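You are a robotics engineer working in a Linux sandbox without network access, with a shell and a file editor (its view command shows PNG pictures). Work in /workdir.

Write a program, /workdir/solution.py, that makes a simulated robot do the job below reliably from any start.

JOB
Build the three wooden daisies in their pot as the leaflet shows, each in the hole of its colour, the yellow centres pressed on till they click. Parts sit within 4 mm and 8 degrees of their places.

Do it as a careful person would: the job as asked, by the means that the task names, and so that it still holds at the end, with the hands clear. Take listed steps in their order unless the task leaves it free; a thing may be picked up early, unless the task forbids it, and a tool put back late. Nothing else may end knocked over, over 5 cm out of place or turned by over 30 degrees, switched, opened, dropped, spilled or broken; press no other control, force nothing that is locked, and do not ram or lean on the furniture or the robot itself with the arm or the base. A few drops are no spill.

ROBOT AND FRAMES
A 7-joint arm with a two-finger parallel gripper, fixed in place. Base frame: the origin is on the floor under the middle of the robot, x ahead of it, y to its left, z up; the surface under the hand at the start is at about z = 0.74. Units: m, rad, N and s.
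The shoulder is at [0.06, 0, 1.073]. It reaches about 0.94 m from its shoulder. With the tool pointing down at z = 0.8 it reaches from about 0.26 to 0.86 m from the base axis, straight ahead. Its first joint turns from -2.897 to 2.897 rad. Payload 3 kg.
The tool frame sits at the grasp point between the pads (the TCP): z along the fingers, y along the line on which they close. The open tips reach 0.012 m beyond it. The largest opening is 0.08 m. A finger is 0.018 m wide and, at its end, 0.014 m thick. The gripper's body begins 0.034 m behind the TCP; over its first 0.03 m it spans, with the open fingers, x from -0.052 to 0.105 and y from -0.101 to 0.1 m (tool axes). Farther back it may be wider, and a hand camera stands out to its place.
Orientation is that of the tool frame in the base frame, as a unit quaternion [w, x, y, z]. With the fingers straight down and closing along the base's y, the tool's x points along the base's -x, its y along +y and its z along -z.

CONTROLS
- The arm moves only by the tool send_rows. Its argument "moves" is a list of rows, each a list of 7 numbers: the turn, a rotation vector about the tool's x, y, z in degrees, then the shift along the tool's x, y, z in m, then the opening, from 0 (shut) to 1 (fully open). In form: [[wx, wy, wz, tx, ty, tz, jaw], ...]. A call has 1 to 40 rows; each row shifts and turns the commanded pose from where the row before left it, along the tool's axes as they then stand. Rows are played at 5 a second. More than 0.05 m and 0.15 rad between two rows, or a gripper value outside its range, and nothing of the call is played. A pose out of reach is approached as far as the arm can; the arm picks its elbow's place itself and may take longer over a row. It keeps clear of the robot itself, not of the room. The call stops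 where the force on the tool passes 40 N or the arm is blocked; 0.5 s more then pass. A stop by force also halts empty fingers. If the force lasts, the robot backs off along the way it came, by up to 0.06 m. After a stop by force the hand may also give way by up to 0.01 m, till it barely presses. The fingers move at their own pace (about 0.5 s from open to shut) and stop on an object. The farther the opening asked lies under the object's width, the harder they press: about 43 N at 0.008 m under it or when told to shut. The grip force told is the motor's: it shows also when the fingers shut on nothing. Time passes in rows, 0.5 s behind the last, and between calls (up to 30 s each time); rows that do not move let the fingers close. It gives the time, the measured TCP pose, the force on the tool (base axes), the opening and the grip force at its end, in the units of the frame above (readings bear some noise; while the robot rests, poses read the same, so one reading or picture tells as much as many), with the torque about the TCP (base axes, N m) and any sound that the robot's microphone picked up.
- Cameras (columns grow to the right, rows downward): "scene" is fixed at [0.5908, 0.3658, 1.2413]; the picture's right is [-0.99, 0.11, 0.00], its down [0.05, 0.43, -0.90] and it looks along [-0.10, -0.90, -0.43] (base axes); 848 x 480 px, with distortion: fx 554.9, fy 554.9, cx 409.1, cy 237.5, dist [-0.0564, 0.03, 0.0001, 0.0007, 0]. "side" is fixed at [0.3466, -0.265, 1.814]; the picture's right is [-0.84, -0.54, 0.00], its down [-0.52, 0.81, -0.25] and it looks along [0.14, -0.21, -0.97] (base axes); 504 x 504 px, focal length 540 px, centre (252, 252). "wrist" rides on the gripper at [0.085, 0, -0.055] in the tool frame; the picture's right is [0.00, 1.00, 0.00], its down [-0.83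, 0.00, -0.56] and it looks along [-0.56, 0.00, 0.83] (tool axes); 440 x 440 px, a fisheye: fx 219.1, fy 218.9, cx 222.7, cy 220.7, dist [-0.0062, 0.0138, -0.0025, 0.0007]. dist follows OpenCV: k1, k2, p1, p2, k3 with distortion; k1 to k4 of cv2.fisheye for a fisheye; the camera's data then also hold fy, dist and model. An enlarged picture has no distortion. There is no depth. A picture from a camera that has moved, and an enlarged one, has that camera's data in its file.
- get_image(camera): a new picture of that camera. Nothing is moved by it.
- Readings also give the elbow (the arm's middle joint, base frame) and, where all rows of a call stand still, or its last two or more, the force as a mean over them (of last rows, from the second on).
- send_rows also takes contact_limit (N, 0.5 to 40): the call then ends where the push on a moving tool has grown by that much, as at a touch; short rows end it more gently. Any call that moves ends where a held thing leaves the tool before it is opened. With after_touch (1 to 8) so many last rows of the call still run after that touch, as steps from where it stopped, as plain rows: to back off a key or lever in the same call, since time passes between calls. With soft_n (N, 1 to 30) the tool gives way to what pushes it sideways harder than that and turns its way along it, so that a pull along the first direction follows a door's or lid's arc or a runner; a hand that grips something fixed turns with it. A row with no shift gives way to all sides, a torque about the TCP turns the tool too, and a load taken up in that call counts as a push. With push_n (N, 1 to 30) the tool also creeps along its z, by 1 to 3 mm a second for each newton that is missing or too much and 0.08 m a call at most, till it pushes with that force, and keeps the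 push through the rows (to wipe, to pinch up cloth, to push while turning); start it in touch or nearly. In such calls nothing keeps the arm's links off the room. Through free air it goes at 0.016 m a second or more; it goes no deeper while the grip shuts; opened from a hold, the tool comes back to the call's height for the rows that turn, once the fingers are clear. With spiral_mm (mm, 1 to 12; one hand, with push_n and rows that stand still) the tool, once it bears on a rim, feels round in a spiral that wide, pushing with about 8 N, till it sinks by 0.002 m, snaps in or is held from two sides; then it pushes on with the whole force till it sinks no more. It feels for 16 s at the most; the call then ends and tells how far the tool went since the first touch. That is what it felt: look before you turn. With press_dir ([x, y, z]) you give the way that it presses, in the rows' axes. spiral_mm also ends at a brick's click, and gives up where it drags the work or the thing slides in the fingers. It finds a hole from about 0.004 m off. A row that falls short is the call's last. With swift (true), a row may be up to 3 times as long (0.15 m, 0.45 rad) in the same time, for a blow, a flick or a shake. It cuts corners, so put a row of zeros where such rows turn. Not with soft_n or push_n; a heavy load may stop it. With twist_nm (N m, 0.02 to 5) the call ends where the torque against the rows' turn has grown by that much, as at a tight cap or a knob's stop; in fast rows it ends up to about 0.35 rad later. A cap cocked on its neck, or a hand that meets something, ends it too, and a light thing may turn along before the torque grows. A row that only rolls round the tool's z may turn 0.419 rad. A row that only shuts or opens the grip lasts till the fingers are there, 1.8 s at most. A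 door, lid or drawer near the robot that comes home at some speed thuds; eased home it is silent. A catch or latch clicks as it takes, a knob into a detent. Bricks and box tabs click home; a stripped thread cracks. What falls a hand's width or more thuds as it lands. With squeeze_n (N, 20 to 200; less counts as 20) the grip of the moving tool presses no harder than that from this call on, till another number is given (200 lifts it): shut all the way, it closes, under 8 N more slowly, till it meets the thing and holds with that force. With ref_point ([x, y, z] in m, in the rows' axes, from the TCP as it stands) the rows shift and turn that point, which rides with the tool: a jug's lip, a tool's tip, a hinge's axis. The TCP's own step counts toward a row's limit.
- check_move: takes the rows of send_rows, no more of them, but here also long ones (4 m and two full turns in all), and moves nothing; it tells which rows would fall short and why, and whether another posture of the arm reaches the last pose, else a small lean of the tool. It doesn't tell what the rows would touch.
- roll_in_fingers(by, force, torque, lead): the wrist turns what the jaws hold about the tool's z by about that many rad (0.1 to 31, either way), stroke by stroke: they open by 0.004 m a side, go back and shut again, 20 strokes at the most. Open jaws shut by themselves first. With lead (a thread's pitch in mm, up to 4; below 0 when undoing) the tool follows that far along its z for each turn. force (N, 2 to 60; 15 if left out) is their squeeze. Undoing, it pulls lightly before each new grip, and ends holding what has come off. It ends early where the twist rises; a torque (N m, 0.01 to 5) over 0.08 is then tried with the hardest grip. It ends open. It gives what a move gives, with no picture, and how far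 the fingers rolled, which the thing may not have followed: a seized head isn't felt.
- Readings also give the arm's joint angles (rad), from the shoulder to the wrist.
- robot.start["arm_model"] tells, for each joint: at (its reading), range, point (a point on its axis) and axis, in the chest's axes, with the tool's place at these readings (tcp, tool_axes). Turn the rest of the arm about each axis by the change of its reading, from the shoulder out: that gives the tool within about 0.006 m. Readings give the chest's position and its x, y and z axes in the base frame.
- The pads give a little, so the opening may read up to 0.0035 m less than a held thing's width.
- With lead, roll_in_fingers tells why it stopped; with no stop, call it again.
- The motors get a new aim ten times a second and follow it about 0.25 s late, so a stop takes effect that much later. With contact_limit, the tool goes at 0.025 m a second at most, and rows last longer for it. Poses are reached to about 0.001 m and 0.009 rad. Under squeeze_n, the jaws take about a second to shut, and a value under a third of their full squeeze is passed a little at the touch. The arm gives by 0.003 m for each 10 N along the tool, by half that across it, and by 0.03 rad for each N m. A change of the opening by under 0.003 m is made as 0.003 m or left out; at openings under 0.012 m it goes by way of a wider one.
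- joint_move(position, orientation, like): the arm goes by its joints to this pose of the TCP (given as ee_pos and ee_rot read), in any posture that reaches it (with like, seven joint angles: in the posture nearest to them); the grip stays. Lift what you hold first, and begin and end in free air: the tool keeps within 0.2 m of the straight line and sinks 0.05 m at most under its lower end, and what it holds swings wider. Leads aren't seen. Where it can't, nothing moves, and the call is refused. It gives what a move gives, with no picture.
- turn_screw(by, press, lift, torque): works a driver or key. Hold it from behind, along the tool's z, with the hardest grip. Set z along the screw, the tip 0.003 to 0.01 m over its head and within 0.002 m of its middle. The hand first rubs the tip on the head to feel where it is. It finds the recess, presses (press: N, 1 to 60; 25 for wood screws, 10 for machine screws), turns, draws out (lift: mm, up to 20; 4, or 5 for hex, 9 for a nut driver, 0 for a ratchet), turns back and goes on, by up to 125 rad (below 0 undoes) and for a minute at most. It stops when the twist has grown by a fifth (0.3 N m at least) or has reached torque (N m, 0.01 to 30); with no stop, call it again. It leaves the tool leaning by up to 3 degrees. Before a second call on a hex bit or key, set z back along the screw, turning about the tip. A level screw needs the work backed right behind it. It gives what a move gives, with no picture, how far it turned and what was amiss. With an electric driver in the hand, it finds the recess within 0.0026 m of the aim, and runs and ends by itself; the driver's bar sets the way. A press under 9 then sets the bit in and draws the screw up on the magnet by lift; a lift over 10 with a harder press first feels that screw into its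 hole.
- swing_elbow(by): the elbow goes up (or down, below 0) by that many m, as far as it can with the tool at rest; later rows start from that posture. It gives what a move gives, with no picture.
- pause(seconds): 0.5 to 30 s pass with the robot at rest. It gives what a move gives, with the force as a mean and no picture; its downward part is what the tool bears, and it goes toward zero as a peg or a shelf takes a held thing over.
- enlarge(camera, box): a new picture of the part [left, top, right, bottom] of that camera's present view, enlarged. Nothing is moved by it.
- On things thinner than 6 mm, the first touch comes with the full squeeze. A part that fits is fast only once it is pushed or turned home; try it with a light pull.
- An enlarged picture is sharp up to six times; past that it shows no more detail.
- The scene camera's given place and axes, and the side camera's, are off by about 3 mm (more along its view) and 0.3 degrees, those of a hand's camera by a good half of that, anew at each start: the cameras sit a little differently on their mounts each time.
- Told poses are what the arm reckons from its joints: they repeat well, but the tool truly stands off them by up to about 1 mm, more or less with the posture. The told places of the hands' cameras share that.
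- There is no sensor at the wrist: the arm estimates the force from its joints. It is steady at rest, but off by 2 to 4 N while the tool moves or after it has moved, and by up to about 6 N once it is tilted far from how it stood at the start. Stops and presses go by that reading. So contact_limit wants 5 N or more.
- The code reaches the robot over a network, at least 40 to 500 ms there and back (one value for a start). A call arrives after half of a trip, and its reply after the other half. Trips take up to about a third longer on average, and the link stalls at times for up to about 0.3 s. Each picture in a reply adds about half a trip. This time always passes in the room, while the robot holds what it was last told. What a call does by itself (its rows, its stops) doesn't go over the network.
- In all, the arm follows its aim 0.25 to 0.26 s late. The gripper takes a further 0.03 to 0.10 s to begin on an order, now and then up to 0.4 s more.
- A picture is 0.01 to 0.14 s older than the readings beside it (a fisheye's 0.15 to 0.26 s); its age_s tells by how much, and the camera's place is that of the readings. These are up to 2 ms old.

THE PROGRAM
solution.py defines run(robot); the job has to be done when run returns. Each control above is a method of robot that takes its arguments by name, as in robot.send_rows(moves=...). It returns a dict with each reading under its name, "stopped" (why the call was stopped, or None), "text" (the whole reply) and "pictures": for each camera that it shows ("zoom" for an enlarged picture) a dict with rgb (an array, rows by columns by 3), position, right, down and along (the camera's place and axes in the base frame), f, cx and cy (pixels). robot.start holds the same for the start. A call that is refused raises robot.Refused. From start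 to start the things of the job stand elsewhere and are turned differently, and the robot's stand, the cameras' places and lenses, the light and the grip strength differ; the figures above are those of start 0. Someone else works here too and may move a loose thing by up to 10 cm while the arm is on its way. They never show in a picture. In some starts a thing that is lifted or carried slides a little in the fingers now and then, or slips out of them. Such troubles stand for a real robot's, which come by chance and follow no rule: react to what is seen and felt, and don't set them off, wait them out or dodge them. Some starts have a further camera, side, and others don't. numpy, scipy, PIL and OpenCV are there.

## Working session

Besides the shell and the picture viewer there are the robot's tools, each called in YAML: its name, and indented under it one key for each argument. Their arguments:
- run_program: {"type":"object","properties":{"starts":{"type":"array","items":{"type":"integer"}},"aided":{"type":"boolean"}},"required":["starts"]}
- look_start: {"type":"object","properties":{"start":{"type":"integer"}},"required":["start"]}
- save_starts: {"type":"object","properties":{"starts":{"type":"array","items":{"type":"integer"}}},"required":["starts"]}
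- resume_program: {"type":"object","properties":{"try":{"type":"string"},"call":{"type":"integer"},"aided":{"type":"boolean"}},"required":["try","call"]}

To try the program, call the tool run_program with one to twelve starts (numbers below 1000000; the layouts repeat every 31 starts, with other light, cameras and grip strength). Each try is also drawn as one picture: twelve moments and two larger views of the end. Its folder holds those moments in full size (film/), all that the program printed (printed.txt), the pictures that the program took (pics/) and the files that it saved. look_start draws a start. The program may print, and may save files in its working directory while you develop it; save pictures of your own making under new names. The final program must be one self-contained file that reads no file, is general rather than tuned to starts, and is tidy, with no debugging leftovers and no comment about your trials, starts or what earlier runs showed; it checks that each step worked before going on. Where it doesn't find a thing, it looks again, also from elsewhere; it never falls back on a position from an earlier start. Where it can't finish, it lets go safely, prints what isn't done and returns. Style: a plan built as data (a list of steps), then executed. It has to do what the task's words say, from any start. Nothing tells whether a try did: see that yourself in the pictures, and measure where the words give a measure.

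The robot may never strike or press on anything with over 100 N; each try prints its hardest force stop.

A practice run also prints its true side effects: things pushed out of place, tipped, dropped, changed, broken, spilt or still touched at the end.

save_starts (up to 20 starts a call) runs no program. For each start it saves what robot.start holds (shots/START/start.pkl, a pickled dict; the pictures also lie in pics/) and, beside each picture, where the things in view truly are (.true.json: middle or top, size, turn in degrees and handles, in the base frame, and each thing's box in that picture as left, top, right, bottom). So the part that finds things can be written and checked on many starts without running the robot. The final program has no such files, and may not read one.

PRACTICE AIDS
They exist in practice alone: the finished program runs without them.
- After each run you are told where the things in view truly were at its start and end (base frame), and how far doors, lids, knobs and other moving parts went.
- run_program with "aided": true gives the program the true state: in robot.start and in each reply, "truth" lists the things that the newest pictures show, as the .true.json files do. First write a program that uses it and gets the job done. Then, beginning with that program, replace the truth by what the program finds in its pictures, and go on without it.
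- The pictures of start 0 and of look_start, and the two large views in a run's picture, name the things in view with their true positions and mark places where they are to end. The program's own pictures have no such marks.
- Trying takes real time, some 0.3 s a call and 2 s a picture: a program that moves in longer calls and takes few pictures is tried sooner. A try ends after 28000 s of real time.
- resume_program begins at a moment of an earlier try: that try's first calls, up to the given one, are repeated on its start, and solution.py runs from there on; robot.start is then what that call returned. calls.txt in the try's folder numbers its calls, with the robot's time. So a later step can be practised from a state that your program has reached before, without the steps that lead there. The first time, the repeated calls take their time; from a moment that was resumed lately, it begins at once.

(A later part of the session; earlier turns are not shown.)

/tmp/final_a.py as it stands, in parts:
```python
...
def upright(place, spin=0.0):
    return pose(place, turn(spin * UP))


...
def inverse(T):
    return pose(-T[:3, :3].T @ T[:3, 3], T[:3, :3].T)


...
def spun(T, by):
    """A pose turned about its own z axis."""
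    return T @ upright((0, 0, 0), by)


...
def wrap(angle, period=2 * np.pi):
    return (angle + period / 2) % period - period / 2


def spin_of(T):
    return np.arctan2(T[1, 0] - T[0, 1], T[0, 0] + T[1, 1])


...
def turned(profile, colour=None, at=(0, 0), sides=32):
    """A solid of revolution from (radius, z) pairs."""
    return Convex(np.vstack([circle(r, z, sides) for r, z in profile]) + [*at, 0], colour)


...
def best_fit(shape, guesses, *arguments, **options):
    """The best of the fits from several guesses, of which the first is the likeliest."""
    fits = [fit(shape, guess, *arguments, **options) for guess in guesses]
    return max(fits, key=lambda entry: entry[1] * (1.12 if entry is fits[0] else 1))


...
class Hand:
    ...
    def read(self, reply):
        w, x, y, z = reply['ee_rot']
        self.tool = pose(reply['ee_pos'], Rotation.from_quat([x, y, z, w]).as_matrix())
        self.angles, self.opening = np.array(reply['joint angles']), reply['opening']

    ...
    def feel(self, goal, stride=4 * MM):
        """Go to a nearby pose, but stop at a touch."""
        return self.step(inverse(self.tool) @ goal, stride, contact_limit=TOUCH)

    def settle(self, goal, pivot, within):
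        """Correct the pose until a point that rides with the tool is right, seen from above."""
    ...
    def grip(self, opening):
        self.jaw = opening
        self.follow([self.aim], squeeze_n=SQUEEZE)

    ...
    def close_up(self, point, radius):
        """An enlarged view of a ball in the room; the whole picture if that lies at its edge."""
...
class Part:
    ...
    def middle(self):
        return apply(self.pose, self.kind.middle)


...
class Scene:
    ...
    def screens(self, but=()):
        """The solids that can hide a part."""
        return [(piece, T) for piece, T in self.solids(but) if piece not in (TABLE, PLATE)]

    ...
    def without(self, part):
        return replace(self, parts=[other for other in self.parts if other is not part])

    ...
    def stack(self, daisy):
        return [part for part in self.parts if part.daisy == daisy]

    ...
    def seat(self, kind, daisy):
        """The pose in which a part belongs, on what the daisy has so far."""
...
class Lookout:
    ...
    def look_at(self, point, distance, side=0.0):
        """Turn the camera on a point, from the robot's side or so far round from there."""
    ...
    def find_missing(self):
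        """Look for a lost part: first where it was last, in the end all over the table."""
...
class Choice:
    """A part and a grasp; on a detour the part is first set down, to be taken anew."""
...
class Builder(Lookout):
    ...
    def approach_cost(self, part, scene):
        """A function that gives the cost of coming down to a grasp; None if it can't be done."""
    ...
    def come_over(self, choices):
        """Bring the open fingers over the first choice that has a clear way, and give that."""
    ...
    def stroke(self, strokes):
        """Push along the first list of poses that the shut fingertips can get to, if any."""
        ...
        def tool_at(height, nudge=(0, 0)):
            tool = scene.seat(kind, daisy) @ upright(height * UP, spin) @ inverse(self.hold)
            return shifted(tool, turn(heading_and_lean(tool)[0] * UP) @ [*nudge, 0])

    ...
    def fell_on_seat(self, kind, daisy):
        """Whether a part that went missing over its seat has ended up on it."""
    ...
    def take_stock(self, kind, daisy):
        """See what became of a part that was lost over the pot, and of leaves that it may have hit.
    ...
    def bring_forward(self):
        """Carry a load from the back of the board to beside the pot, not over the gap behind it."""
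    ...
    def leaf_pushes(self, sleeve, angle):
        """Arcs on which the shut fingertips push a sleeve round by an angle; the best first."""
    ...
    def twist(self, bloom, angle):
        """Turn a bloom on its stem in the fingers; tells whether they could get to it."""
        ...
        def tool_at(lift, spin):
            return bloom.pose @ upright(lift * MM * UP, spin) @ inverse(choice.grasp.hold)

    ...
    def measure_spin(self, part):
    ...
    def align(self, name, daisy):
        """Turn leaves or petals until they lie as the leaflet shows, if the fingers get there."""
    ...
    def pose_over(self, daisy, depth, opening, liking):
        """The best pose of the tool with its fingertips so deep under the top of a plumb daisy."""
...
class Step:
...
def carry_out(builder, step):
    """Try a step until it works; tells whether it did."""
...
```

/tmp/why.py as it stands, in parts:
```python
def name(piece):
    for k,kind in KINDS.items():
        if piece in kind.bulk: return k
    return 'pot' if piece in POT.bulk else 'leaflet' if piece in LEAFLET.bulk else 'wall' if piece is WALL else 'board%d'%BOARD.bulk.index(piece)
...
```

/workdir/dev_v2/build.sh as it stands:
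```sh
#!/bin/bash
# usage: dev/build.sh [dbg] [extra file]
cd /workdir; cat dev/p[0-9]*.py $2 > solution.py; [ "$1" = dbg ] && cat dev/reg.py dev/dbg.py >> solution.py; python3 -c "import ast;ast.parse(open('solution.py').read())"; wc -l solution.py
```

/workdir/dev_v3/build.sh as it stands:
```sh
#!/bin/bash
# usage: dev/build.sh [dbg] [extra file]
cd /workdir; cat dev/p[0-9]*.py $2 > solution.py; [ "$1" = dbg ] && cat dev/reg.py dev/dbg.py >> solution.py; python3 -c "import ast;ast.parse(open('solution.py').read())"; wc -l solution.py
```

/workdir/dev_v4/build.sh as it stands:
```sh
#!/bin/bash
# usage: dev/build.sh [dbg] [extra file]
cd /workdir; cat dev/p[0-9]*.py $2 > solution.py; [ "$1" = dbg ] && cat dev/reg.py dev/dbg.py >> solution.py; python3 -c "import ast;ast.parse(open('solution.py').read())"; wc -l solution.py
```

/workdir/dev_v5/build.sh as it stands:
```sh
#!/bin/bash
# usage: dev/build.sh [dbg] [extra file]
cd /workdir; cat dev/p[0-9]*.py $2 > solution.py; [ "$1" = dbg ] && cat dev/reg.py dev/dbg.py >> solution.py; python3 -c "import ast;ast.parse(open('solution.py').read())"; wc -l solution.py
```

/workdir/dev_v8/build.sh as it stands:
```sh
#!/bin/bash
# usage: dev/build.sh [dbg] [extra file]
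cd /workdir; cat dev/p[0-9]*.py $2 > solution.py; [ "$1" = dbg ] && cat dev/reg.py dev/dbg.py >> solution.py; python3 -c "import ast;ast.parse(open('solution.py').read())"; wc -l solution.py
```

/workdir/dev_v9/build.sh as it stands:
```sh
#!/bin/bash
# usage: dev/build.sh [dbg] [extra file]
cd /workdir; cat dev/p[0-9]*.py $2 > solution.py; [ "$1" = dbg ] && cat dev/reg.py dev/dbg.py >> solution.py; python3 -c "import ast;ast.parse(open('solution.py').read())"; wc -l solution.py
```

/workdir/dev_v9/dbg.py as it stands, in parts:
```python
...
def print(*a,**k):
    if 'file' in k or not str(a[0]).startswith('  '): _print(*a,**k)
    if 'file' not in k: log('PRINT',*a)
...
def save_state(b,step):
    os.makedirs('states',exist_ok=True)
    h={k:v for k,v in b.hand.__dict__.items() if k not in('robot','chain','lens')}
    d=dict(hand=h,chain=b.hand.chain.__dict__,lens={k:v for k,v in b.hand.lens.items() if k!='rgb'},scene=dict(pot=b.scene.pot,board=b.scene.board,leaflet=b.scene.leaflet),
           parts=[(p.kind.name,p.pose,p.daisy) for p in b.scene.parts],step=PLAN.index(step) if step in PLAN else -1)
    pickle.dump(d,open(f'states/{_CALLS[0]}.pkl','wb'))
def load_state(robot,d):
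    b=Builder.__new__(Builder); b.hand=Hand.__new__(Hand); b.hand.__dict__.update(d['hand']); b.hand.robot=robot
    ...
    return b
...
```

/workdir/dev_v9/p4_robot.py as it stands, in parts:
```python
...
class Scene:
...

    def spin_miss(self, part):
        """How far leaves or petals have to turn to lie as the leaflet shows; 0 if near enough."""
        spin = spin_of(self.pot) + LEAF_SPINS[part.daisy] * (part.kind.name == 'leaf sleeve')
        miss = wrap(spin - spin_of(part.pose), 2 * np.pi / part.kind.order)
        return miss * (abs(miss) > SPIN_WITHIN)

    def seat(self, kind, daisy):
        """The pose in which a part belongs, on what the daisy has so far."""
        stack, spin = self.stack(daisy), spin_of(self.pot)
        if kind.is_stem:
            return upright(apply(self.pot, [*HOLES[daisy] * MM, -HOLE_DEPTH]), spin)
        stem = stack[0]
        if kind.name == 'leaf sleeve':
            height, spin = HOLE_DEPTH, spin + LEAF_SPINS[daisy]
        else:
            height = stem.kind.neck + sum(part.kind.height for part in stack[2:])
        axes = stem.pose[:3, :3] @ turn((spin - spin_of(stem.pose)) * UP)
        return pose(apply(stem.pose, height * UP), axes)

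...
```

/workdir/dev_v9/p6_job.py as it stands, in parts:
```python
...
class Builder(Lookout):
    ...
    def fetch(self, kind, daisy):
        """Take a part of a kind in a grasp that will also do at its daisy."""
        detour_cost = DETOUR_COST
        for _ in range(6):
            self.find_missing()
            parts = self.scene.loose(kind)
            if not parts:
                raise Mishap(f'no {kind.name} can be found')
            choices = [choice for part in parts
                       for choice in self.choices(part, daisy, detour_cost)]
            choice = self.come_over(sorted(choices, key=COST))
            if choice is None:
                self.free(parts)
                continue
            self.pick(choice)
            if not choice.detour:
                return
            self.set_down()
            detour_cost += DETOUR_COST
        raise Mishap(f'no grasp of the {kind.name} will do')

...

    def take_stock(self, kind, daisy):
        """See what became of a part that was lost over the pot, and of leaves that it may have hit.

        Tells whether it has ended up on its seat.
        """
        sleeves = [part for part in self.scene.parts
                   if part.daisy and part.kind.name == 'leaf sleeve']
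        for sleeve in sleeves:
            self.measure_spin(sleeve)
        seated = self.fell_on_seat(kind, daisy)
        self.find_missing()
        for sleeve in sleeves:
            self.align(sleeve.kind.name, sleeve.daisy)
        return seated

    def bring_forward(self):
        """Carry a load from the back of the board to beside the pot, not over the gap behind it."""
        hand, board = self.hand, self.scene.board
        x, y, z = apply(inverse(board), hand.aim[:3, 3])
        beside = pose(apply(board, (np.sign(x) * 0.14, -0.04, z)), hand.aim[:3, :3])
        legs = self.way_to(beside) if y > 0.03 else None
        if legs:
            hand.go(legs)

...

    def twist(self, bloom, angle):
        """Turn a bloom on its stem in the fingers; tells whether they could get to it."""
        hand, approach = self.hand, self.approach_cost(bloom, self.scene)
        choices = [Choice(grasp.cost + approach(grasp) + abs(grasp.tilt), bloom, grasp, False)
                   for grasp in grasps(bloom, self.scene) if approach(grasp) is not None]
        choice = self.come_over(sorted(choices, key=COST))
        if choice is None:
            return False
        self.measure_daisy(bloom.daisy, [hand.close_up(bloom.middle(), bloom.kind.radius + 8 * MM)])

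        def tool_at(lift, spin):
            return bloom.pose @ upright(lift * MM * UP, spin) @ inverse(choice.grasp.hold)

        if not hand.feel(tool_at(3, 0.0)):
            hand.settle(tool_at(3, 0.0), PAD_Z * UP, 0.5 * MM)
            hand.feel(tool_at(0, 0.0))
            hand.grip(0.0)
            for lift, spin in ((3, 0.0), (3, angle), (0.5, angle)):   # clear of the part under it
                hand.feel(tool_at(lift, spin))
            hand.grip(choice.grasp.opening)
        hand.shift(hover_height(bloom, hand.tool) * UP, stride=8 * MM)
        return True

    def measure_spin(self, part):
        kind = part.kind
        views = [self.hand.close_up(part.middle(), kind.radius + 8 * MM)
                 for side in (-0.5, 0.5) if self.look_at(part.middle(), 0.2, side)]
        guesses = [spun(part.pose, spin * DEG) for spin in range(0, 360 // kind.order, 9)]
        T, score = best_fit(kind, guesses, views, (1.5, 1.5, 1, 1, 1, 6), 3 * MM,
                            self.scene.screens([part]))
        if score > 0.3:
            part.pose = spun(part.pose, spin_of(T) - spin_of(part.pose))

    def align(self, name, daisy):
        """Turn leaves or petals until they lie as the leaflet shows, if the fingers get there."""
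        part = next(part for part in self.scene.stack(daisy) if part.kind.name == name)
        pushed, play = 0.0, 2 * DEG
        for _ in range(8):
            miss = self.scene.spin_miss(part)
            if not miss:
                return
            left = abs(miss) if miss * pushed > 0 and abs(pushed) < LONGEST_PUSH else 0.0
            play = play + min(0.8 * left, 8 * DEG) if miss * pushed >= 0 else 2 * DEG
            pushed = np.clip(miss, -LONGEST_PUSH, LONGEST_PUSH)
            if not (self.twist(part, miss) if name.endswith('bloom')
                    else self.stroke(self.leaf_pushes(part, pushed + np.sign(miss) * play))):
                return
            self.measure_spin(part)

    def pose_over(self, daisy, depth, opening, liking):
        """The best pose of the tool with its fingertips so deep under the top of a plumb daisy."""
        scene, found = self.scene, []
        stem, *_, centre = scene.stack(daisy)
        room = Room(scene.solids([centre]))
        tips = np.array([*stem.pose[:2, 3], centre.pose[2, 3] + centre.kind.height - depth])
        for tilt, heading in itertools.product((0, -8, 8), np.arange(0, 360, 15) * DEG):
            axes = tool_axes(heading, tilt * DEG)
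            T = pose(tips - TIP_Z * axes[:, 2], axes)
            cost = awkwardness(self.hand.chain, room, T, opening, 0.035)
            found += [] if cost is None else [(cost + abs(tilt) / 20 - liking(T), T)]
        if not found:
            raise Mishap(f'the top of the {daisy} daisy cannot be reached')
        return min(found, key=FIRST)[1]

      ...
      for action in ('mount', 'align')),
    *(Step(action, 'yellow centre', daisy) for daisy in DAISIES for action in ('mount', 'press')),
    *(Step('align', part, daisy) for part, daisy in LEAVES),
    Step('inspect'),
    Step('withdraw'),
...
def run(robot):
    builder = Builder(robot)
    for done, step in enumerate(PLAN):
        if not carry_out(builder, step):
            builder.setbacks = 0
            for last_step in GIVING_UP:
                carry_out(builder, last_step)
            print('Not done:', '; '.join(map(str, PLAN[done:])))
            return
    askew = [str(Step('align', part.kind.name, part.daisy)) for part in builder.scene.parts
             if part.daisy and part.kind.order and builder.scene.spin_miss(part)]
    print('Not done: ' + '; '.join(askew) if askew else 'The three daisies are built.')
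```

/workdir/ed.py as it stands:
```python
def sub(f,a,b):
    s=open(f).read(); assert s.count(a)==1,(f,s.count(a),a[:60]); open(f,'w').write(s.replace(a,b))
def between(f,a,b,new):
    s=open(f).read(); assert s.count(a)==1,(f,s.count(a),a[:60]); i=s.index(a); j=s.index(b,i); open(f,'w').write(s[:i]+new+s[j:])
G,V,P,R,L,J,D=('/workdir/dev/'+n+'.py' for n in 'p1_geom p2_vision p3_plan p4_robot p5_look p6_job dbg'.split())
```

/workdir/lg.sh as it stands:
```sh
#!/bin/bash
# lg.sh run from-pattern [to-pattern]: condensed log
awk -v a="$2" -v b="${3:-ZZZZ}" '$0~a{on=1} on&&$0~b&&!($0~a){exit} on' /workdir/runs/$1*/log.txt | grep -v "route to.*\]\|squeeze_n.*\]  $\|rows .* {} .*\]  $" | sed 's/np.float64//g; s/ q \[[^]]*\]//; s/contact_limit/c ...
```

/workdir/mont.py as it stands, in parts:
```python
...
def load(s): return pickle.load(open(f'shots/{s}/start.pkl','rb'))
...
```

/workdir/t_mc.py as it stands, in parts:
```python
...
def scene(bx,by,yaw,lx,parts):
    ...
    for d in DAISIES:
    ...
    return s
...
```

```bash
cd /workdir && python3 - <<'EOF'
from ed import *
between(J,"    def measure_spin(self, part):","    def align(self, name, daisy):",'''    def measure_spins(self, parts):
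        """Find from two sides how these leaves and petals are turned."""
        views = {part: [] for part in parts}
        for side in (-0.5, 0.5) if parts else ():
            if self.look_at(np.mean([part.middle() for part in parts], 0), 0.2, side):
                for part in parts:
                    views[part].append(self.hand.close_up(part.middle(), part.kind.radius + 8 * MM))
        for part in parts:
            guesses = [spun(part.pose, spin * DEG) for spin in range(0, 360 // part.kind.order, 9)]
            T, score = best_fit(part.kind, guesses, views[part], (1.5, 1.5, 1, 1, 1, 6), 3 * MM,
                                self.scene.screens([part]))
            if score > 0.3:
                part.pose = spun(part.pose, spin_of(T) - spin_of(part.pose))

''')
sub(J,"""            self.measure_spin(part)

""",'''            self.measure_spins([other for other in self.scene.turnable() if other.daisy == daisy])

    def realign(self):
        """Turn back the leaves and petals that a jolt has turned."""
        self.measure_spins(self.scene.turnable())
        for part in self.scene.turnable():
            self.align(part.kind.name, part.daisy)

''')
between(J,"    def take_stock(self, kind, daisy):","    def bring_forward(self):",'''    def take_stock(self, kind, daisy):
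        """See what became of a part that was lost over the pot, and of those that it may have hit.

        Tells whether it has ended up on its seat.
        """
        turnable = self.scene.turnable()
        self.measure_spins(turnable)
        seated = self.fell_on_seat(kind, daisy)
        self.find_missing()
        for part in turnable:
            self.align(part.kind.name, part.daisy)
        return seated

''')
sub(R,"""    def spin_miss(self, part):""",'''    def turnable(self):
        """The leaves and petals on the stems, from the lowest up."""
        return [part for part in self.parts if part.daisy and part.kind.order]

    def spin_miss(self, part):''')
sub(J,"""        def tool_at(lift, spin):
            return bloom.pose @ upright(lift * MM * UP, spin) @ inverse(choice.grasp.hold)

        if not hand.feel(tool_at(3, 0.0)):
            hand.settle(tool_at(3, 0.0), PAD_Z * UP, 0.5 * MM)
            hand.feel(tool_at(0, 0.0))
            hand.grip(0.0)
            for lift, spin in ((3, 0.0), (3, angle), (0.5, angle)):   # clear of the part under it
                hand.feel(tool_at(lift, spin))
""","""        def tool_at(height, spin):
            return bloom.pose @ upright(height * MM * UP, spin) @ inverse(choice.grasp.hold)

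        capped = self.scene.stack(bloom.daisy)[-1].kind.name == 'yellow centre'
        lift = 0.4 if capped else 3     # clear of the part under it
        if not hand.feel(tool_at(3, 0.0)):
            hand.settle(tool_at(3, 0.0), PAD_Z * UP, 0.5 * MM)
            hand.feel(tool_at(0, 0.0))
            hand.grip(0.0)
            for height, spin in ((lift, 0.0), (lift, angle), (0.4, angle)):
                hand.feel(tool_at(height, spin))
""")
sub(J,"""    *(Step(action, 'yellow centre', daisy) for daisy in DAISIES for action in ('mount', 'press')),
    *(Step('align', part, daisy) for part, daisy in LEAVES),
""","""    *(step for daisy in DAISIES for step in (
        Step('mount', 'yellow centre', daisy), Step('press', 'yellow centre', daisy),
        Step('realign'))),
""")
sub(J,"""    askew = [str(Step('align', part.kind.name, part.daisy)) for part in builder.scene.parts
             if part.daisy and part.kind.order and builder.scene.spin_miss(part)]""","""    askew = [str(Step('align', part.kind.name, part.daisy)) for part in builder.scene.turnable()
             if builder.scene.spin_miss(part)]""")
sub(D,"step=PLAN.index(step) if step in PLAN else -1)","step=next((i for i,s in enumerate(PLAN) if s is step),-1))")
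EOF
cat > dev/res.py <<'EOF'


# ======== practice only: go on from a saved state
def experiment(robot):
    d=pickle.load(open('/workdir/runs/037_start27/states/483.pkl','rb')); b=load_state(robot,d); h=b.hand
    h.read(robot.start); h.aim,h.jaw=h.tool,h.opening; b.misspin=0
    for step in PLAN[-6:]:
        if not carry_out(b,step): break
    else: print('RECOVERED')
EOF
dev/build.sh dbg dev/res.py; python3 -c "
import os;os.chdir('/tmp');import sys;sys.path.insert(0,'/workdir');import solution;print([str(s) for s in solution.PLAN[-6:]])"
```

```text
2468 solution.py
['realign', 'mount the yellow centre of the white daisy', 'press the yellow centre of the white daisy', 'realign', 'inspect', 'withdraw']
```

resume_program:
  try: "036_start27"
  call: 446
  aided: true

```text
start 27: the program ran to its end; ended at 694 s after 114 calls; force stops 0; side effects: none; picture: runs/044_start27/film.png
truly, at the start (base frame, m): short stem middle [0.75, 0.12, 0.804], turned -90.0 degrees; leaf sleeve middle [0.651, 0.082, 0.762], turned -86.0 degrees; large blue bloom middle [0.767, -0.162, 0.756], turned -161.0 degrees; medium stem middle [0.75, 0.19, 0.818], turned -90.0 degrees; leaf sleeve middle [0.742, 0.048, 0.762], turned -49.0 degrees; large pink bloom middle [0.654, -0.338, 0.756], turned 83.0 degrees; small white bloom middle [0.635, -0.19, 0.759], turned -90.0 degrees; long stem middle [0.75, 0.26, 0.833], turned -90.0 degrees; leaf sleeve middle [0.68, 0.344, 0.762], turned -74.0 degrees; large white bloom middle [0.765, -0.365, 0.756], turned -91.0 degrees; small pink bloom middle [0.635, -0.275, 0.759], turned -90.0 degrees; daisy centre middle [0.557, -0.153, 0.756], turned 89.0 degrees; daisy centre middle [0.45, 0.222, 0.749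], turned 36.0 degrees; daisy centre middle [0.5, 0.251, 0.756], turned 153.0 degrees
truly, at the end (base frame, m): short stem middle [0.61, -0.065, 0.832], turned -180.0 degrees; leaf sleeve middle [0.61, 0.004, 0.818], turned -32.0 degrees; large blue bloom middle [0.61, -0.065, 0.867], turned -126.0 degrees; medium stem middle [0.61, 0.005, 0.846], turned -165.0 degrees; leaf sleeve middle [0.671, -0.03, 0.818], turned 30.0 degrees; large pink bloom middle [0.61, 0.005, 0.887], turned 55.0 degrees; small white bloom middle [0.61, 0.005, 0.898], turned -45.0 degrees; long stem middle [0.67, -0.03, 0.861], turned -178.0 degrees; leaf sleeve middle [0.61, -0.065, 0.818], turned -90.0 degrees; large white bloom middle [0.671, -0.031, 0.917], turned -161.0 degrees; small pink bloom middle [0.67, -0.031, 0.928], turned -45.0 degrees; daisy centre middle [0.61, -0.065, 0.882], turned -121.0 degrees; daisy centre middle [0.67, -0.031, 0.94], turned -137.0 degrees; daisy centre middle [0.61, 0.005, 0.91], turned 105.0 degrees; daisy pot middle [0.63, -0.03, 0.777], turned -90.0 degrees; daisy work board middle [0.65, -0.03, 0.756], turned -90.0 degrees
mount the yellow centre of the white daisy: the yellow centre lies otherwise than it seemed
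RECOVERED
```

```bash
cd /workdir && grep "measure_spins\|=== STEP" runs/044_start27/log.txt | sed 's/\[ *[0-9.-]* *[0-9.-]* *[0-9.-]*\] lean//; s/moved.*(true/(true/' | cut -c1-140; sed -i 's/483.pkl/533.pkl/; s/PLAN\[-6:\]/PLAN[-3:]/' dev/res.py; dev/build.sh dbg dev/res.py
```

```text
[    0 c0] === STEP realign
[   14 c18]   fit#1 measure_spins leaf sleeve n=2 score 0.62  0.8 spin -89.9 (true yaw -90.0 tilt 0)
[   15 c18]   fit#2 measure_spins leaf sleeve n=2 score 0.48  0.2 spin -32.2 (true yaw -32.0 tilt 0)
[   16 c18]   fit#3 measure_spins leaf sleeve n=2 score 0.59  0.7 spin 30.7 (true yaw 30.0 tilt 0)
[   16 c18]   fit#4 measure_spins large blue bloom n=2 score 0.74  0.3 spin -89.4 (true yaw -126.0 tilt 0)
[   17 c18]   fit#5 measure_spins large pink bloom n=2 score 0.73  0.2 spin -89.4 (true yaw 55.0 tilt 0)
[   17 c18]   fit#6 measure_spins large white bloom n=2 score 0.64  0.1 spin -89.3 (true yaw -161.0 tilt 0)
[   17 c18]   fit#7 measure_spins small white bloom n=2 score 0.73  0.1 spin -89.9 (true yaw -45.0 tilt 0)
[   18 c18]   fit#8 measure_spins small pink bloom n=2 score 0.59  0.4 spin -78.0 (true yaw -33.0 tilt 0)
[   52 c37]   fit#10 measure_spins leaf sleeve n=2 score 0.53 [670.8 -30.3 805. ] lean 0.6 spin 30.9 (true yaw 30.0 tilt 0)
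[   52 c37]   fit#11 measure_spins large white bloom n=2 score 0.72  0.2 spin -88.8 (true yaw -161.0 tilt 0)
[   52 c37]   fit#12 measure_spins small pink bloom n=2 score 0.57  0.4 spin -90.1 (true yaw -45.0 tilt 0)
[   52 c37] === STEP mount the yellow centre of the white daisy
[  136 c81] === STEP press the yellow centre of the white daisy
[  153 c87] === STEP realign
[  167 c105]   fit#23 measure_spins leaf sleeve n=2 score 0.63  0.8 spin -90.0 (true yaw -90.0 tilt 0)
[  168 c105]   fit#24 measure_spins leaf sleeve n=2 score 0.49  0.0 spin -32.2 (true yaw -32.0 tilt 0)
[  170 c105]   fit#25 measure_spins leaf sleeve n=2 score 0.59  0.8 spin 30.8 (true yaw 30.0 tilt 0)
[  170 c105]   fit#26 measure_spins large blue bloom n=2 score 0.73  0.4 spin -89.4 (true yaw -126.0 tilt 0)
[  170 c105]   fit#27 measure_spins large pink bloom n=2 score 0.72  0.3 spin -89.4 (true yaw 55.0 tilt 0)
[  171 c105]   fit#28 measure_spins large white bloom n=2 score 0.60  0.5 spin -89.0 (true yaw -161.0 tilt 0)
[  171 c105]   fit#29 measure_spins small white bloom n=2 score 0.71  0.1 spin -89.9 (true yaw -45.0 tilt 0)
[  171 c105]   fit#30 measure_spins small pink bloom n=2 score 0.52  0.9 spin -90.6 (true yaw -45.0 tilt 0)
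[  171 c105] === STEP inspect
[  182 c113] === STEP withdraw
2468 solution.py
```

resume_program:
  try: "036_start27"
  call: 485
  aided: true

```text
start 27: the program ran to its end; ended at 668 s after 49 calls; force stops 0; side effects: none; picture: runs/045_start27/film.png
truly, at the start (base frame, m): short stem middle [0.75, 0.12, 0.804], turned -90.0 degrees; leaf sleeve middle [0.651, 0.082, 0.762], turned -86.0 degrees; large blue bloom middle [0.767, -0.162, 0.756], turned -161.0 degrees; medium stem middle [0.75, 0.19, 0.818], turned -90.0 degrees; leaf sleeve middle [0.742, 0.048, 0.762], turned -49.0 degrees; large pink bloom middle [0.654, -0.338, 0.756], turned 83.0 degrees; small white bloom middle [0.635, -0.19, 0.759], turned -90.0 degrees; long stem middle [0.75, 0.26, 0.833], turned -90.0 degrees; leaf sleeve middle [0.68, 0.344, 0.762], turned -74.0 degrees; large white bloom middle [0.765, -0.365, 0.756], turned -91.0 degrees; small pink bloom middle [0.635, -0.275, 0.759], turned -90.0 degrees; daisy centre middle [0.557, -0.153, 0.756], turned 89.0 degrees; daisy centre middle [0.45, 0.222, 0.749], turned 36.0 degrees; daisy centre middle [0.5, 0.251, 0.756], turned 153.0 degrees
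truly, at the end (base frame, m): short stem middle [0.61, -0.065, 0.832], turned -180.0 degrees; leaf sleeve middle [0.61, 0.004, 0.818], turned -32.0 degrees; large blue bloom middle [0.61, -0.065, 0.867], turned -126.0 degrees; medium stem middle [0.61, 0.005, 0.846], turned -165.0 degrees; leaf sleeve middle [0.671, -0.03, 0.818], turned 30.0 degrees; large pink bloom middle [0.61, 0.005, 0.887], turned 55.0 degrees; small white bloom middle [0.61, 0.005, 0.898], turned -45.0 degrees; long stem middle [0.67, -0.03, 0.861], turned -180.0 degrees; leaf sleeve middle [0.61, -0.065, 0.818], turned -90.0 degrees; large white bloom middle [0.671, -0.029, 0.917], turned -170.0 degrees; small pink bloom middle [0.67, -0.029, 0.928], turned -45.0 degrees; daisy centre middle [0.61, -0.065, 0.882], turned -121.0 degrees; daisy centre middle [0.67, -0.03, 0.94], turned -64.0 degrees; daisy centre middle [0.61, 0.005, 0.91], turned 105.0 degrees; daisy pot middle [0.63, -0.03, 0.777], turned -90.0 degrees; daisy work board middle [0.65, -0.03, 0.756], turned -90.0 degrees
RECOVERED
```

```bash
cd /workdir && W=170 ./lg.sh 045 "STEP realign" "STEP inspect" | tail -24
```

```text
[ 56 c0] === STEP realign
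[ 68 c18] fit#1 measure_spins leaf sleeve n=2 score 0.63 [610.2 -64.6 805.4] lean 0.9 spin -89.7 moved [-0.29 0.27 0.55] [0.79 0.4 0.39] err [0. 0.33 0.41] (yaw -90.0 til
[ 69 c18] fit#2 measure_spins leaf sleeve n=2 score 0.48 [609.7 4. 805.3] lean 0.5 spin -32.2 moved [-0.87 -1. 0.36] [-0.33 0.36 -0.94] err [-0.23 0.05 0.3 ] (yaw -32.0 t
[ 70 c18] fit#3 measure_spins leaf sleeve n=2 score 0.59 [671. -30.1 804.5] lean 0.7 spin 30.7 moved [ 0.43 -0.29 -0.48] [-0.42 -0.6 0.54] err [-0.17 -0.06 -0.51] (yaw 30
[ 71 c18] fit#4 measure_spins large blue bloom n=2 score 0.74 [610. -64.6 859.6] lean 0.4 spin -89.4 moved [-0.49 0.23 -0.21] [0.21 0.28 0.44] err [-0.05 0.35 -0.36] (yaw
[ 71 c18] fit#5 measure_spins large pink bloom n=2 score 0.74 [609.8 5.2 879.4] lean 0.2 spin -89.3 moved [-0.72 0.2 -0.55] [ 0.23 -0.03 0.36] err [-0.22 0.24 -0.6 ] (yaw
[ 72 c18] fit#6 measure_spins large white bloom n=2 score 0.63 [670.5 -29.7 909.6] lean 0.2 spin -89.3 moved [-0.1 0.09 -0.37] [-0. -0.15 0.7 ] err [-0.53 0.32 -0.4 ] (ya
[ 72 c18] fit#7 measure_spins small white bloom n=2 score 0.72 [609.9 4.5 893.2] lean 0.1 spin -89.9 moved [-0.58 -0.55 -0.73] [ 0.09 -0.02 -0.27] err [-0.06 -0.51 -0.78]
[ 73 c18] fit#8 measure_spins small pink bloom n=2 score 0.51 [670.5 -29.8 923.2] lean 0.9 spin -78.2 moved [-0.03 0.02 -0.74] [-0.66 -0.68 11.65] err [ 0.58 0.29 -0.77] 
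[ 79 c21] fit#9 measure_daisy small pink bloom n=1 score 0.47 [670.3 -30. 923.7] lean 0.6 spin -78.0 moved [-0.31 -0.23 -0.22] [-0.49 -0.29 0.2 ] err [ 0.29 0.01 -0.25] (
[ 81 c22] rows 8 {'cl': 6} -> [670. -29.4 940.4] F [0.4, 0.7, 0.4] open 0.0437 0.1 
[ 83 c26] rows 1 {'cl': 6} -> [669.5 -30.1 938.2] F [0.1, 0.5, -0.7] open 0.0437 0.0 
[ 92 c28] rows 1 {'cl': 6} -> [670.5 -29.9 938.1] F [0.8, 0.3, -1.1] open 0.0325 34.6 
[ 102 c29] rows 4 {'cl': 6} -> [669.3 -29.9 938.2] F [1.3, 0.8, -1.0] open 0.0325 34.2 
[ 107 c30] rows 1 {'cl': 6} -> [670.9 -29.8 938.2] F [1.2, 1.2, -1.0] open 0.0325 34.0 
[ 121 c40] fit#10 measure_spins leaf sleeve n=2 score 0.57 [670.6 -30.3 804.9] lean 0.4 spin 30.7 moved [ 0.06 -0.49 -0.09] [-0.35 -0.05 0. ] err [-0.48 -0.25 -0.12] (yaw
[ 121 c40] fit#11 measure_spins large white bloom n=2 score 0.72 [670.3 -29.7 909.5] lean 0.1 spin -98.4 moved [-0.07 0.24 -0.43] [-0.05 0. -9.14] err [-0.73 -0.71 -0.46]
[ 121 c40] fit#12 measure_spins small pink bloom n=2 score 0.54 [670.1 -29.5 923.4] lean 0.2 spin -89.6 moved [-0.24 0.44 -0.53] [ -0.16 0.14 -11.37] err [ 0.09 -0.53 -0.
```

```bash
cd /workdir && python3 - <<'EOF'
from ed import *
between(R,"    def spin_miss(self, part):","    def seat(self, kind, daisy):",'''    def capped(self, daisy):
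        return self.stack(daisy)[-1].kind.name == 'yellow centre'

    def spin_miss(self, part, after=0.0):
        """How far leaves or petals have yet to turn, after a turn, to lie as the leaflet shows."""
        spin = spin_of(self.pot) + LEAF_SPINS[part.daisy] * (part.kind.name == 'leaf sleeve')
        return wrap(spin - spin_of(part.pose) - after, 2 * np.pi / part.kind.order)

    def askew(self, part):
        return abs(self.spin_miss(part)) > SPIN_WITHIN

    def turn_needed(self, part):
        """Under their centre, a daisy's blooms turn together, so the turn has to suit them all."""
        if not (part.kind.name.endswith('bloom') and self.capped(part.daisy)):
            return self.spin_miss(part)
        blooms = self.stack(part.daisy)[2:-1]
        return min(np.arange(-90, 91) * DEG, key=lambda angle: 0.03 * abs(angle) + max(
            abs(self.spin_miss(bloom, angle)) for bloom in blooms))

''')
between(J,"    def twist(self, bloom, angle):","        choice = self.come_over(sorted(choices, key=COST))\n        if choice is None:\n            return False\n        self.measure_daisy",'''    def twist(self, bloom, angle):
        """Turn a bloom on its stem in the fingers; tells whether they could get to it."""
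        hand, scene = self.hand, self.scene
        costs = [self.approach_cost(Part(bloom.kind, spun(bloom.pose, spin)), scene.without(bloom))
                 for spin in (0.0, angle / 2, angle)]
        choices = [Choice(grasp.cost + max(cost(grasp) for cost in costs) + abs(grasp.tilt),
                          bloom, grasp, False)
                   for grasp in grasps(bloom, scene) if all(cost(grasp) for cost in costs)]
''')
sub(J,"""        capped = self.scene.stack(bloom.daisy)[-1].kind.name == 'yellow centre'
        lift = 0.4 if capped else 3     # clear of the part under it
""","""        lift = 0.4 if scene.capped(bloom.daisy) else 3     # clear of the part under it
""")
between(J,"    def align(self, name, daisy):","    def pose_over(",'''    def align(self, name, daisy):
        """Turn leaves or petals until they lie as the leaflet shows, if the fingers get there."""
        scene = self.scene
        part = next(part for part in scene.stack(daisy) if part.kind.name == name)
        pushed, play = 0.0, 2 * DEG
        for _ in range(8):
            if not scene.askew(part):
                return
            miss = scene.turn_needed(part)
            left = abs(miss) if miss * pushed > 0 and abs(pushed) < LONGEST_PUSH else 0.0
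            play = play + min(0.8 * left, 8 * DEG) if miss * pushed >= 0 else 2 * DEG
            pushed = np.clip(miss, -LONGEST_PUSH, LONGEST_PUSH)
            if not (self.twist(part, pushed) if name.endswith('bloom')
                    else self.stroke(self.leaf_pushes(part, pushed + np.sign(miss) * play))):
                return
            self.measure_spins([other for other in scene.turnable() if other.daisy == daisy])

    def realign(self):
        """Turn back the leaves and petals that a jolt has turned; twice, as they drag each other."""
        self.measure_spins(self.scene.turnable())
        for part in 2 * self.scene.turnable():
            self.align(part.kind.name, part.daisy)

''')
sub(J,"             if builder.scene.spin_miss(part)]","             if builder.scene.askew(part)]")
EOF
grep -n "spin_miss" dev/*.py | cut -c1-100; dev/build.sh dbg dev/res.py;  awk 'length>100{print FILENAME":"FNR": "$0}' dev/p*.py
```

```text
dev/p4_robot.py:230:    def spin_miss(self, part, after=0.0):
dev/p4_robot.py:236:        return abs(self.spin_miss(part)) > SPIN_WITHIN
dev/p4_robot.py:241:            return self.spin_miss(part)
dev/p4_robot.py:244:            abs(self.spin_miss(bloom, angle)) for bloom in blooms))
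2484 solution.py
dev/p6_job.py:679:         """Turn back the leaves and petals that a jolt has turned; twice, as they drag each other."""
```

resume_program:
  try: "036_start27"
  call: 485
  aided: true

```text
start 27: the program ran to its end; ended at 760 s after 93 calls; force stops 0; side effects: none; picture: runs/046_start27/film.png
truly, at the start (base frame, m): short stem middle [0.75, 0.12, 0.804], turned -90.0 degrees; leaf sleeve middle [0.651, 0.082, 0.762], turned -86.0 degrees; large blue bloom middle [0.767, -0.162, 0.756], turned -161.0 degrees; medium stem middle [0.75, 0.19, 0.818], turned -90.0 degrees; leaf sleeve middle [0.742, 0.048, 0.762], turned -49.0 degrees; large pink bloom middle [0.654, -0.338, 0.756], turned 83.0 degrees; small white bloom middle [0.635, -0.19, 0.759], turned -90.0 degrees; long stem middle [0.75, 0.26, 0.833], turned -90.0 degrees; leaf sleeve middle [0.68, 0.344, 0.762], turned -74.0 degrees; large white bloom middle [0.765, -0.365, 0.756], turned -91.0 degrees; small pink bloom middle [0.635, -0.275, 0.759], turned -90.0 degrees; daisy centre middle [0.557, -0.153, 0.756], turned 89.0 degrees; daisy centre middle [0.45, 0.222, 0.749], turned 36.0 degrees; daisy centre middle [0.5, 0.251, 0.756], turned 153.0 degrees
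truly, at the end (base frame, m): short stem middle [0.61, -0.065, 0.832], turned -180.0 degrees; leaf sleeve middle [0.61, 0.004, 0.818], turned -32.0 degrees; large blue bloom middle [0.61, -0.065, 0.867], turned -126.0 degrees; medium stem middle [0.61, 0.005, 0.846], turned -165.0 degrees; leaf sleeve middle [0.671, -0.03, 0.818], turned 30.0 degrees; large pink bloom middle [0.61, 0.005, 0.887], turned 55.0 degrees; small white bloom middle [0.61, 0.005, 0.898], turned -45.0 degrees; long stem middle [0.67, -0.03, 0.861], turned 166.0 degrees; leaf sleeve middle [0.61, -0.065, 0.818], turned -90.0 degrees; large white bloom middle [0.671, -0.031, 0.917], turned 162.0 degrees; small pink bloom middle [0.67, -0.03, 0.928], turned -45.0 degrees; daisy centre middle [0.61, -0.065, 0.882], turned -121.0 degrees; daisy centre middle [0.67, -0.03, 0.94], turned -79.0 degrees; daisy centre middle [0.61, 0.005, 0.91], turned 105.0 degrees; daisy pot middle [0.63, -0.03, 0.777], turned -90.0 degrees; daisy work board middle [0.65, -0.03, 0.756], turned -90.0 degrees
RECOVERED
```

```bash
cd /workdir && W=120 ./lg.sh 046 "STEP realign" "STEP inspect" | grep -v sleeve | tail -32
```

```text
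[ 0 c0] === STEP realign
[ 16 c18] fit#4 measure_spins large blue bloom n=2 score 0.74 [609.9 -64.6 859.5] lean 0.3 spin -89.4 moved [-0.53 0.21 
[ 16 c18] fit#5 measure_spins large pink bloom n=2 score 0.73 [609.8 5.2 879.2] lean 0.3 spin -89.4 moved [-0.72 0.21 -0
[ 16 c18] fit#6 measure_spins large white bloom n=2 score 0.63 [670.5 -29.7 909.6] lean 0.1 spin -89.3 moved [-0.06 0.13
[ 17 c18] fit#7 measure_spins small white bloom n=2 score 0.72 [610. 4.5 893.4] lean 0.1 spin -89.9 moved [-0.56 -0.52 -
[ 17 c18] fit#8 measure_spins small pink bloom n=2 score 0.53 [670.6 -29.7 923.2] lean 0.9 spin -78.3 moved [-0.02 0.05 
[ 24 c21] fit#9 measure_daisy small pink bloom n=1 score 0.46 [670.3 -30.1 923.8] lean 0.7 spin -78.0 moved [-0.31 -0.34
[ 26 c22] rows 7 {'cl': 6} -> [670.1 -29.2 940.7] F [-0.7, -0.8, 1.0] open 0.0437 0.1 
[ 29 c29] rows 1 {'cl': 6} -> [670. -29.2 938.4] F [-0.1, 1.9, 0.1] open 0.0437 0.1 
[ 39 c31] rows 1 {'cl': 6} -> [670.9 -29.9 938.5] F [-0.6, 2.5, 0.5] open 0.0325 34.1 
[ 56 c32] rows 10 {'cl': 6} -> [670.4 -31. 938.3] F [0.0, 2.3, 0.1] open 0.0325 33.7 
[ 61 c33] rows 1 {'cl': 6} -> [670. -29.3 938.4] F [1.3, 1.1, -0.8] open 0.0325 33.7 
[ 78 c43] fit#11 measure_spins large white bloom n=2 score 0.73 [670.8 -29.6 909.6] lean 0.0 spin -79.6 moved [ 0.42 0.4
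[ 78 c43] fit#12 measure_spins small pink bloom n=2 score 0.52 [670.6 -29.3 923.5] lean 0.1 spin -89.1 moved [ 0.29 0.73
[ 112 c46] fit#13 measure_daisy small pink bloom n=1 score 0.46 [670.8 -29.4 923.7] lean 1.0 spin -89.3 moved [ 0.48 0.6
[ 113 c47] rows 7 {'cl': 6} -> [670.4 -29.6 927.8] F [1.4, 0.1, -1.0] open 0.0616 0.0 
[ 116 c51] rows 1 {'cl': 6} -> [671.5 -29.9 924.3] F [0.7, 0.5, 1.0] open 0.0616 0.0 
[ 127 c53] rows 1 {'cl': 6} -> [670.3 -29.6 924.5] F [0.3, 0.8, 4.2] open 0.0504 34.1 
[ 143 c54] rows 11 {'cl': 6} -> [671. -28.8 924.1] F [0.8, 0.8, 1.6] open 0.0504 34.6 
[ 148 c55] rows 1 {'cl': 6} -> [670.9 -28.8 924.2] F [1.0, 1.0, 0.0] open 0.0504 34.1 
[ 162 c65] fit#15 measure_spins large white bloom n=2 score 0.71 [670.4 -30.6 909.7] lean 0.3 spin -78.6 moved [-0.38 -1
[ 163 c65] fit#16 measure_spins small pink bloom n=2 score 0.51 [670.5 -30.6 923.4] lean 0.3 spin -78.6 moved [-0.4 -1.2
[ 195 c68] fit#17 measure_daisy small pink bloom n=1 score 0.54 [670.7 -30.7 923.6] lean 0.7 spin -78.7 moved [-0.15 -1.
[ 196 c69] rows 8 {'cl': 6} -> [670.4 -30.3 926.1] F [0.7, 1.0, 1.7] open 0.0616 0.1 
[ 197 c70] rows 1 {'cl': 6} -> [671.3 -30.9 924.1] F [2.1, 0.3, 1.0] open 0.0616 0.0 
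[ 209 c72] rows 1 {'cl': 6} -> [670.4 -30.4 924.4] F [2.5, 1.4, -0.1] open 0.0504 33.9 
[ 217 c73] rows 4 {'cl': 6} -> [670.9 -30.5 924.3] F [1.9, -0.2, -0.9] open 0.0504 33.8 
[ 222 c74] rows 1 {'cl': 6} -> [670.8 -30.5 924.3] F [1.8, -0.2, -1.0] open 0.0504 33.8 
[ 240 c84] fit#19 measure_spins large white bloom n=2 score 0.73 [670.4 -30.7 909.6] lean 0.4 spin -89.6 moved [-0.31 -0
[ 241 c84] fit#20 measure_spins small pink bloom n=2 score 0.54 [669.8 -30.2 923.4] lean 0.5 spin -89.6 moved [-0.89 0.3
```

```bash
cd /workdir && sed -i 's/"""Turn back the leaves and petals that a jolt has turned; twice, as they drag each other."""/"""Turn back the leaves and petals that were jolted; twice, as they drag each other."""/' dev/p6_job.py; python3 - <<'EOF'
import json,glob,numpy as np,cv2
rows=[]
for run,p in (('035_start23',(0.605,-0.115,0.756)),('035_start24',(0.632,-0.11,0.756))):
    fs=sorted(glob.glob(f'runs/{run}/pics/*_wrist.json')+glob.glob(f'runs/{run}/pics/*_zoom.json')); p=np.array(p)
    k=[i for i,f in enumerate(fs) if np.linalg.norm(np.array(json.load(open(f))['position'])-p)<0.16 and i>len(fs)*.6]
    print(run,[fs[i].split('/')[-1] for i in k])
    out=[]
    for f in fs[k[0]:k[0]+10]:
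        im=cv2.resize(cv2.imread(f.replace('.json','.png')),(280,280)); cv2.putText(im,f.split('/')[-1][:3],(4,20),0,.7,(0,255,255),2); out.append(im)
    rows+=[np.hstack(out[:5]),np.hstack(out[5:])]
cv2.imwrite('/tmp/m.png',np.vstack(rows))
EOF
```

```text
035_start23 ['322_zoom.json', '323_wrist.json', '328_zoom.json', '377_zoom.json', '378_wrist.json', '385_zoom.json', '481_zoom.json', '483_wrist.json', '488_zoom.json']
035_start24 ['417_zoom.json', '418_wrist.json', '423_zoom.json', '545_zoom.json', '546_wrist.json', '551_zoom.json']
```

View /tmp/m.png

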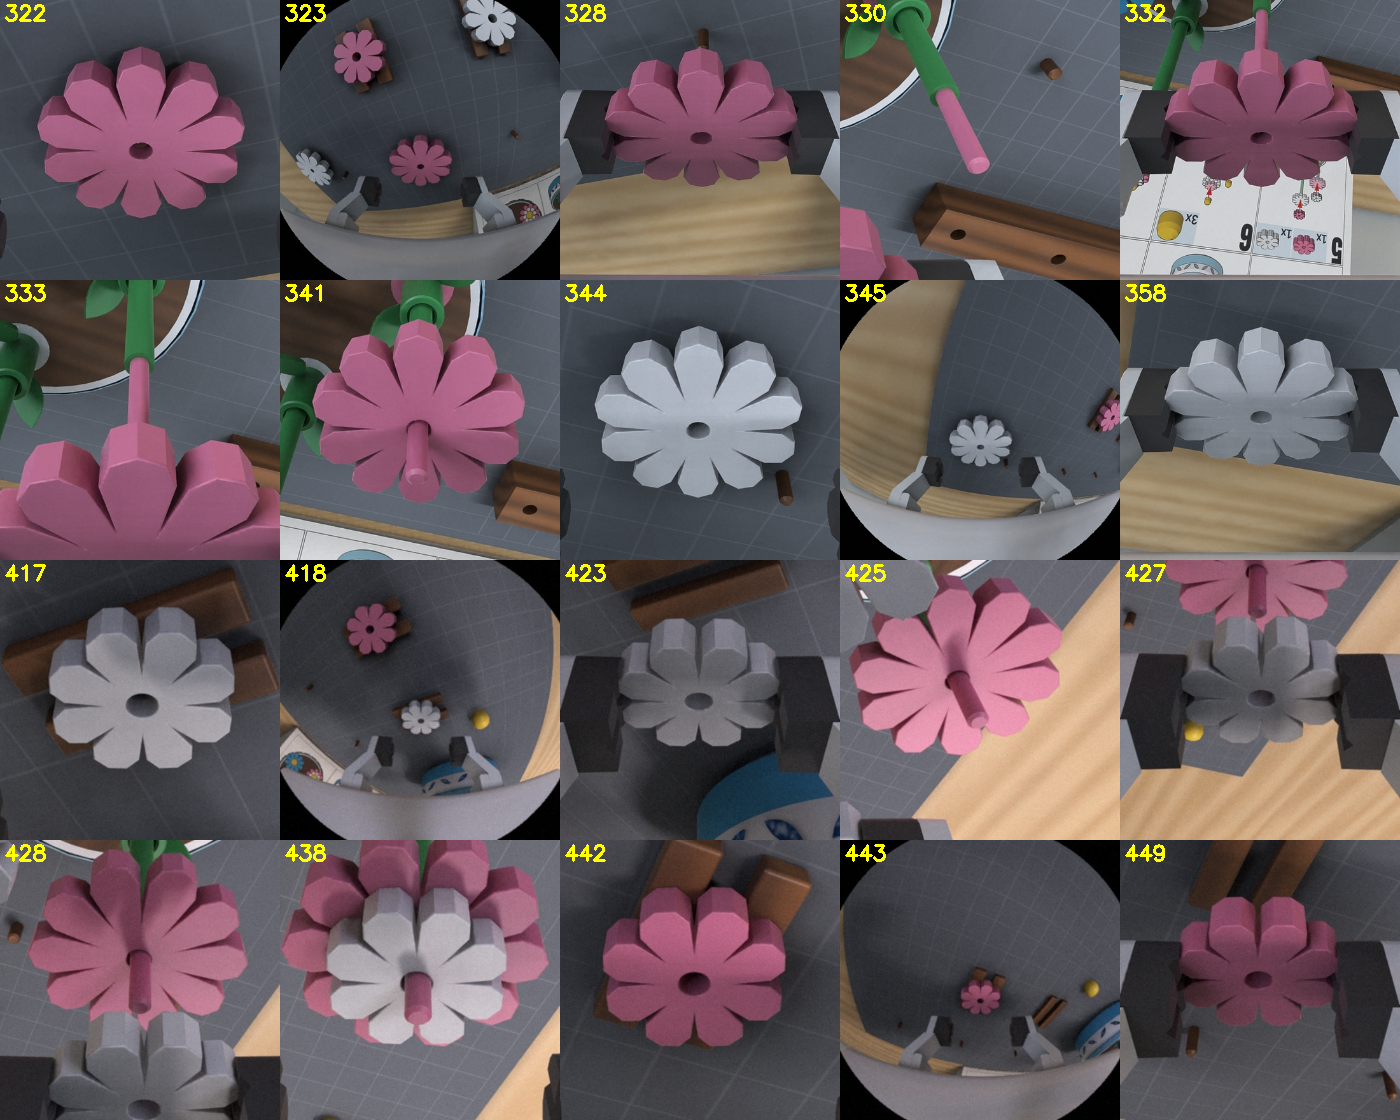

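```bash
cd /workdir && python3 - <<'EOF'
import json,glob,numpy as np,cv2
rows=[]
for run,a in (('035_start23',398),('035_start24',458)):
    fs=[f for f in sorted(glob.glob(f'runs/{run}/pics/*_wrist.json')+glob.glob(f'runs/{run}/pics/*_zoom.json')) if int(f.split('/')[-1][:3])>=a]
    out=[]
    for f in fs[:14]:
        im=cv2.resize(cv2.imread(f.replace('.json','.png')),(210,210)); cv2.putText(im,f.split('/')[-1][:3],(4,20),0,.7,(0,255,255),2); out.append(im)
    print([(f.split('/')[-1][:3],json.load(open(f))['position']) for f in fs[:8]])
    rows+=[np.hstack(out[:7]),np.hstack(out[7:])]
cv2.imwrite('/tmp/m.png',np.vstack(rows))
EOF
```

```text
[('399', [0.6918, -0.0231, 0.9916]), ('402', [0.6072, -0.2575, 0.8531]), ('403', [0.6072, -0.2574, 0.8531]), ('408', [0.6071, -0.2577, 0.8559]), ('410', [0.6406, -0.0384, 1.0398]), ('412', [0.6872, -0.0572, 1.0245]), ('413', [0.6872, -0.0572, 1.0245]), ('428', [0.686, -0.0575, 1.021])]
[('461', [0.686, -0.059, 1.0248]), ('464', [0.583, 0.2767, 0.8496]), ('465', [0.583, 0.2767, 0.8496]), ('473', [0.5165, 0.3604, 1.0048]), ('474', [0.5165, 0.3604, 1.0047]), ('476', [0.5706, 0.2759, 1.004]), ('477', [0.5706, 0.2759, 1.004]), ('481', [0.6276, 0.3258, 0.8491])]
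```

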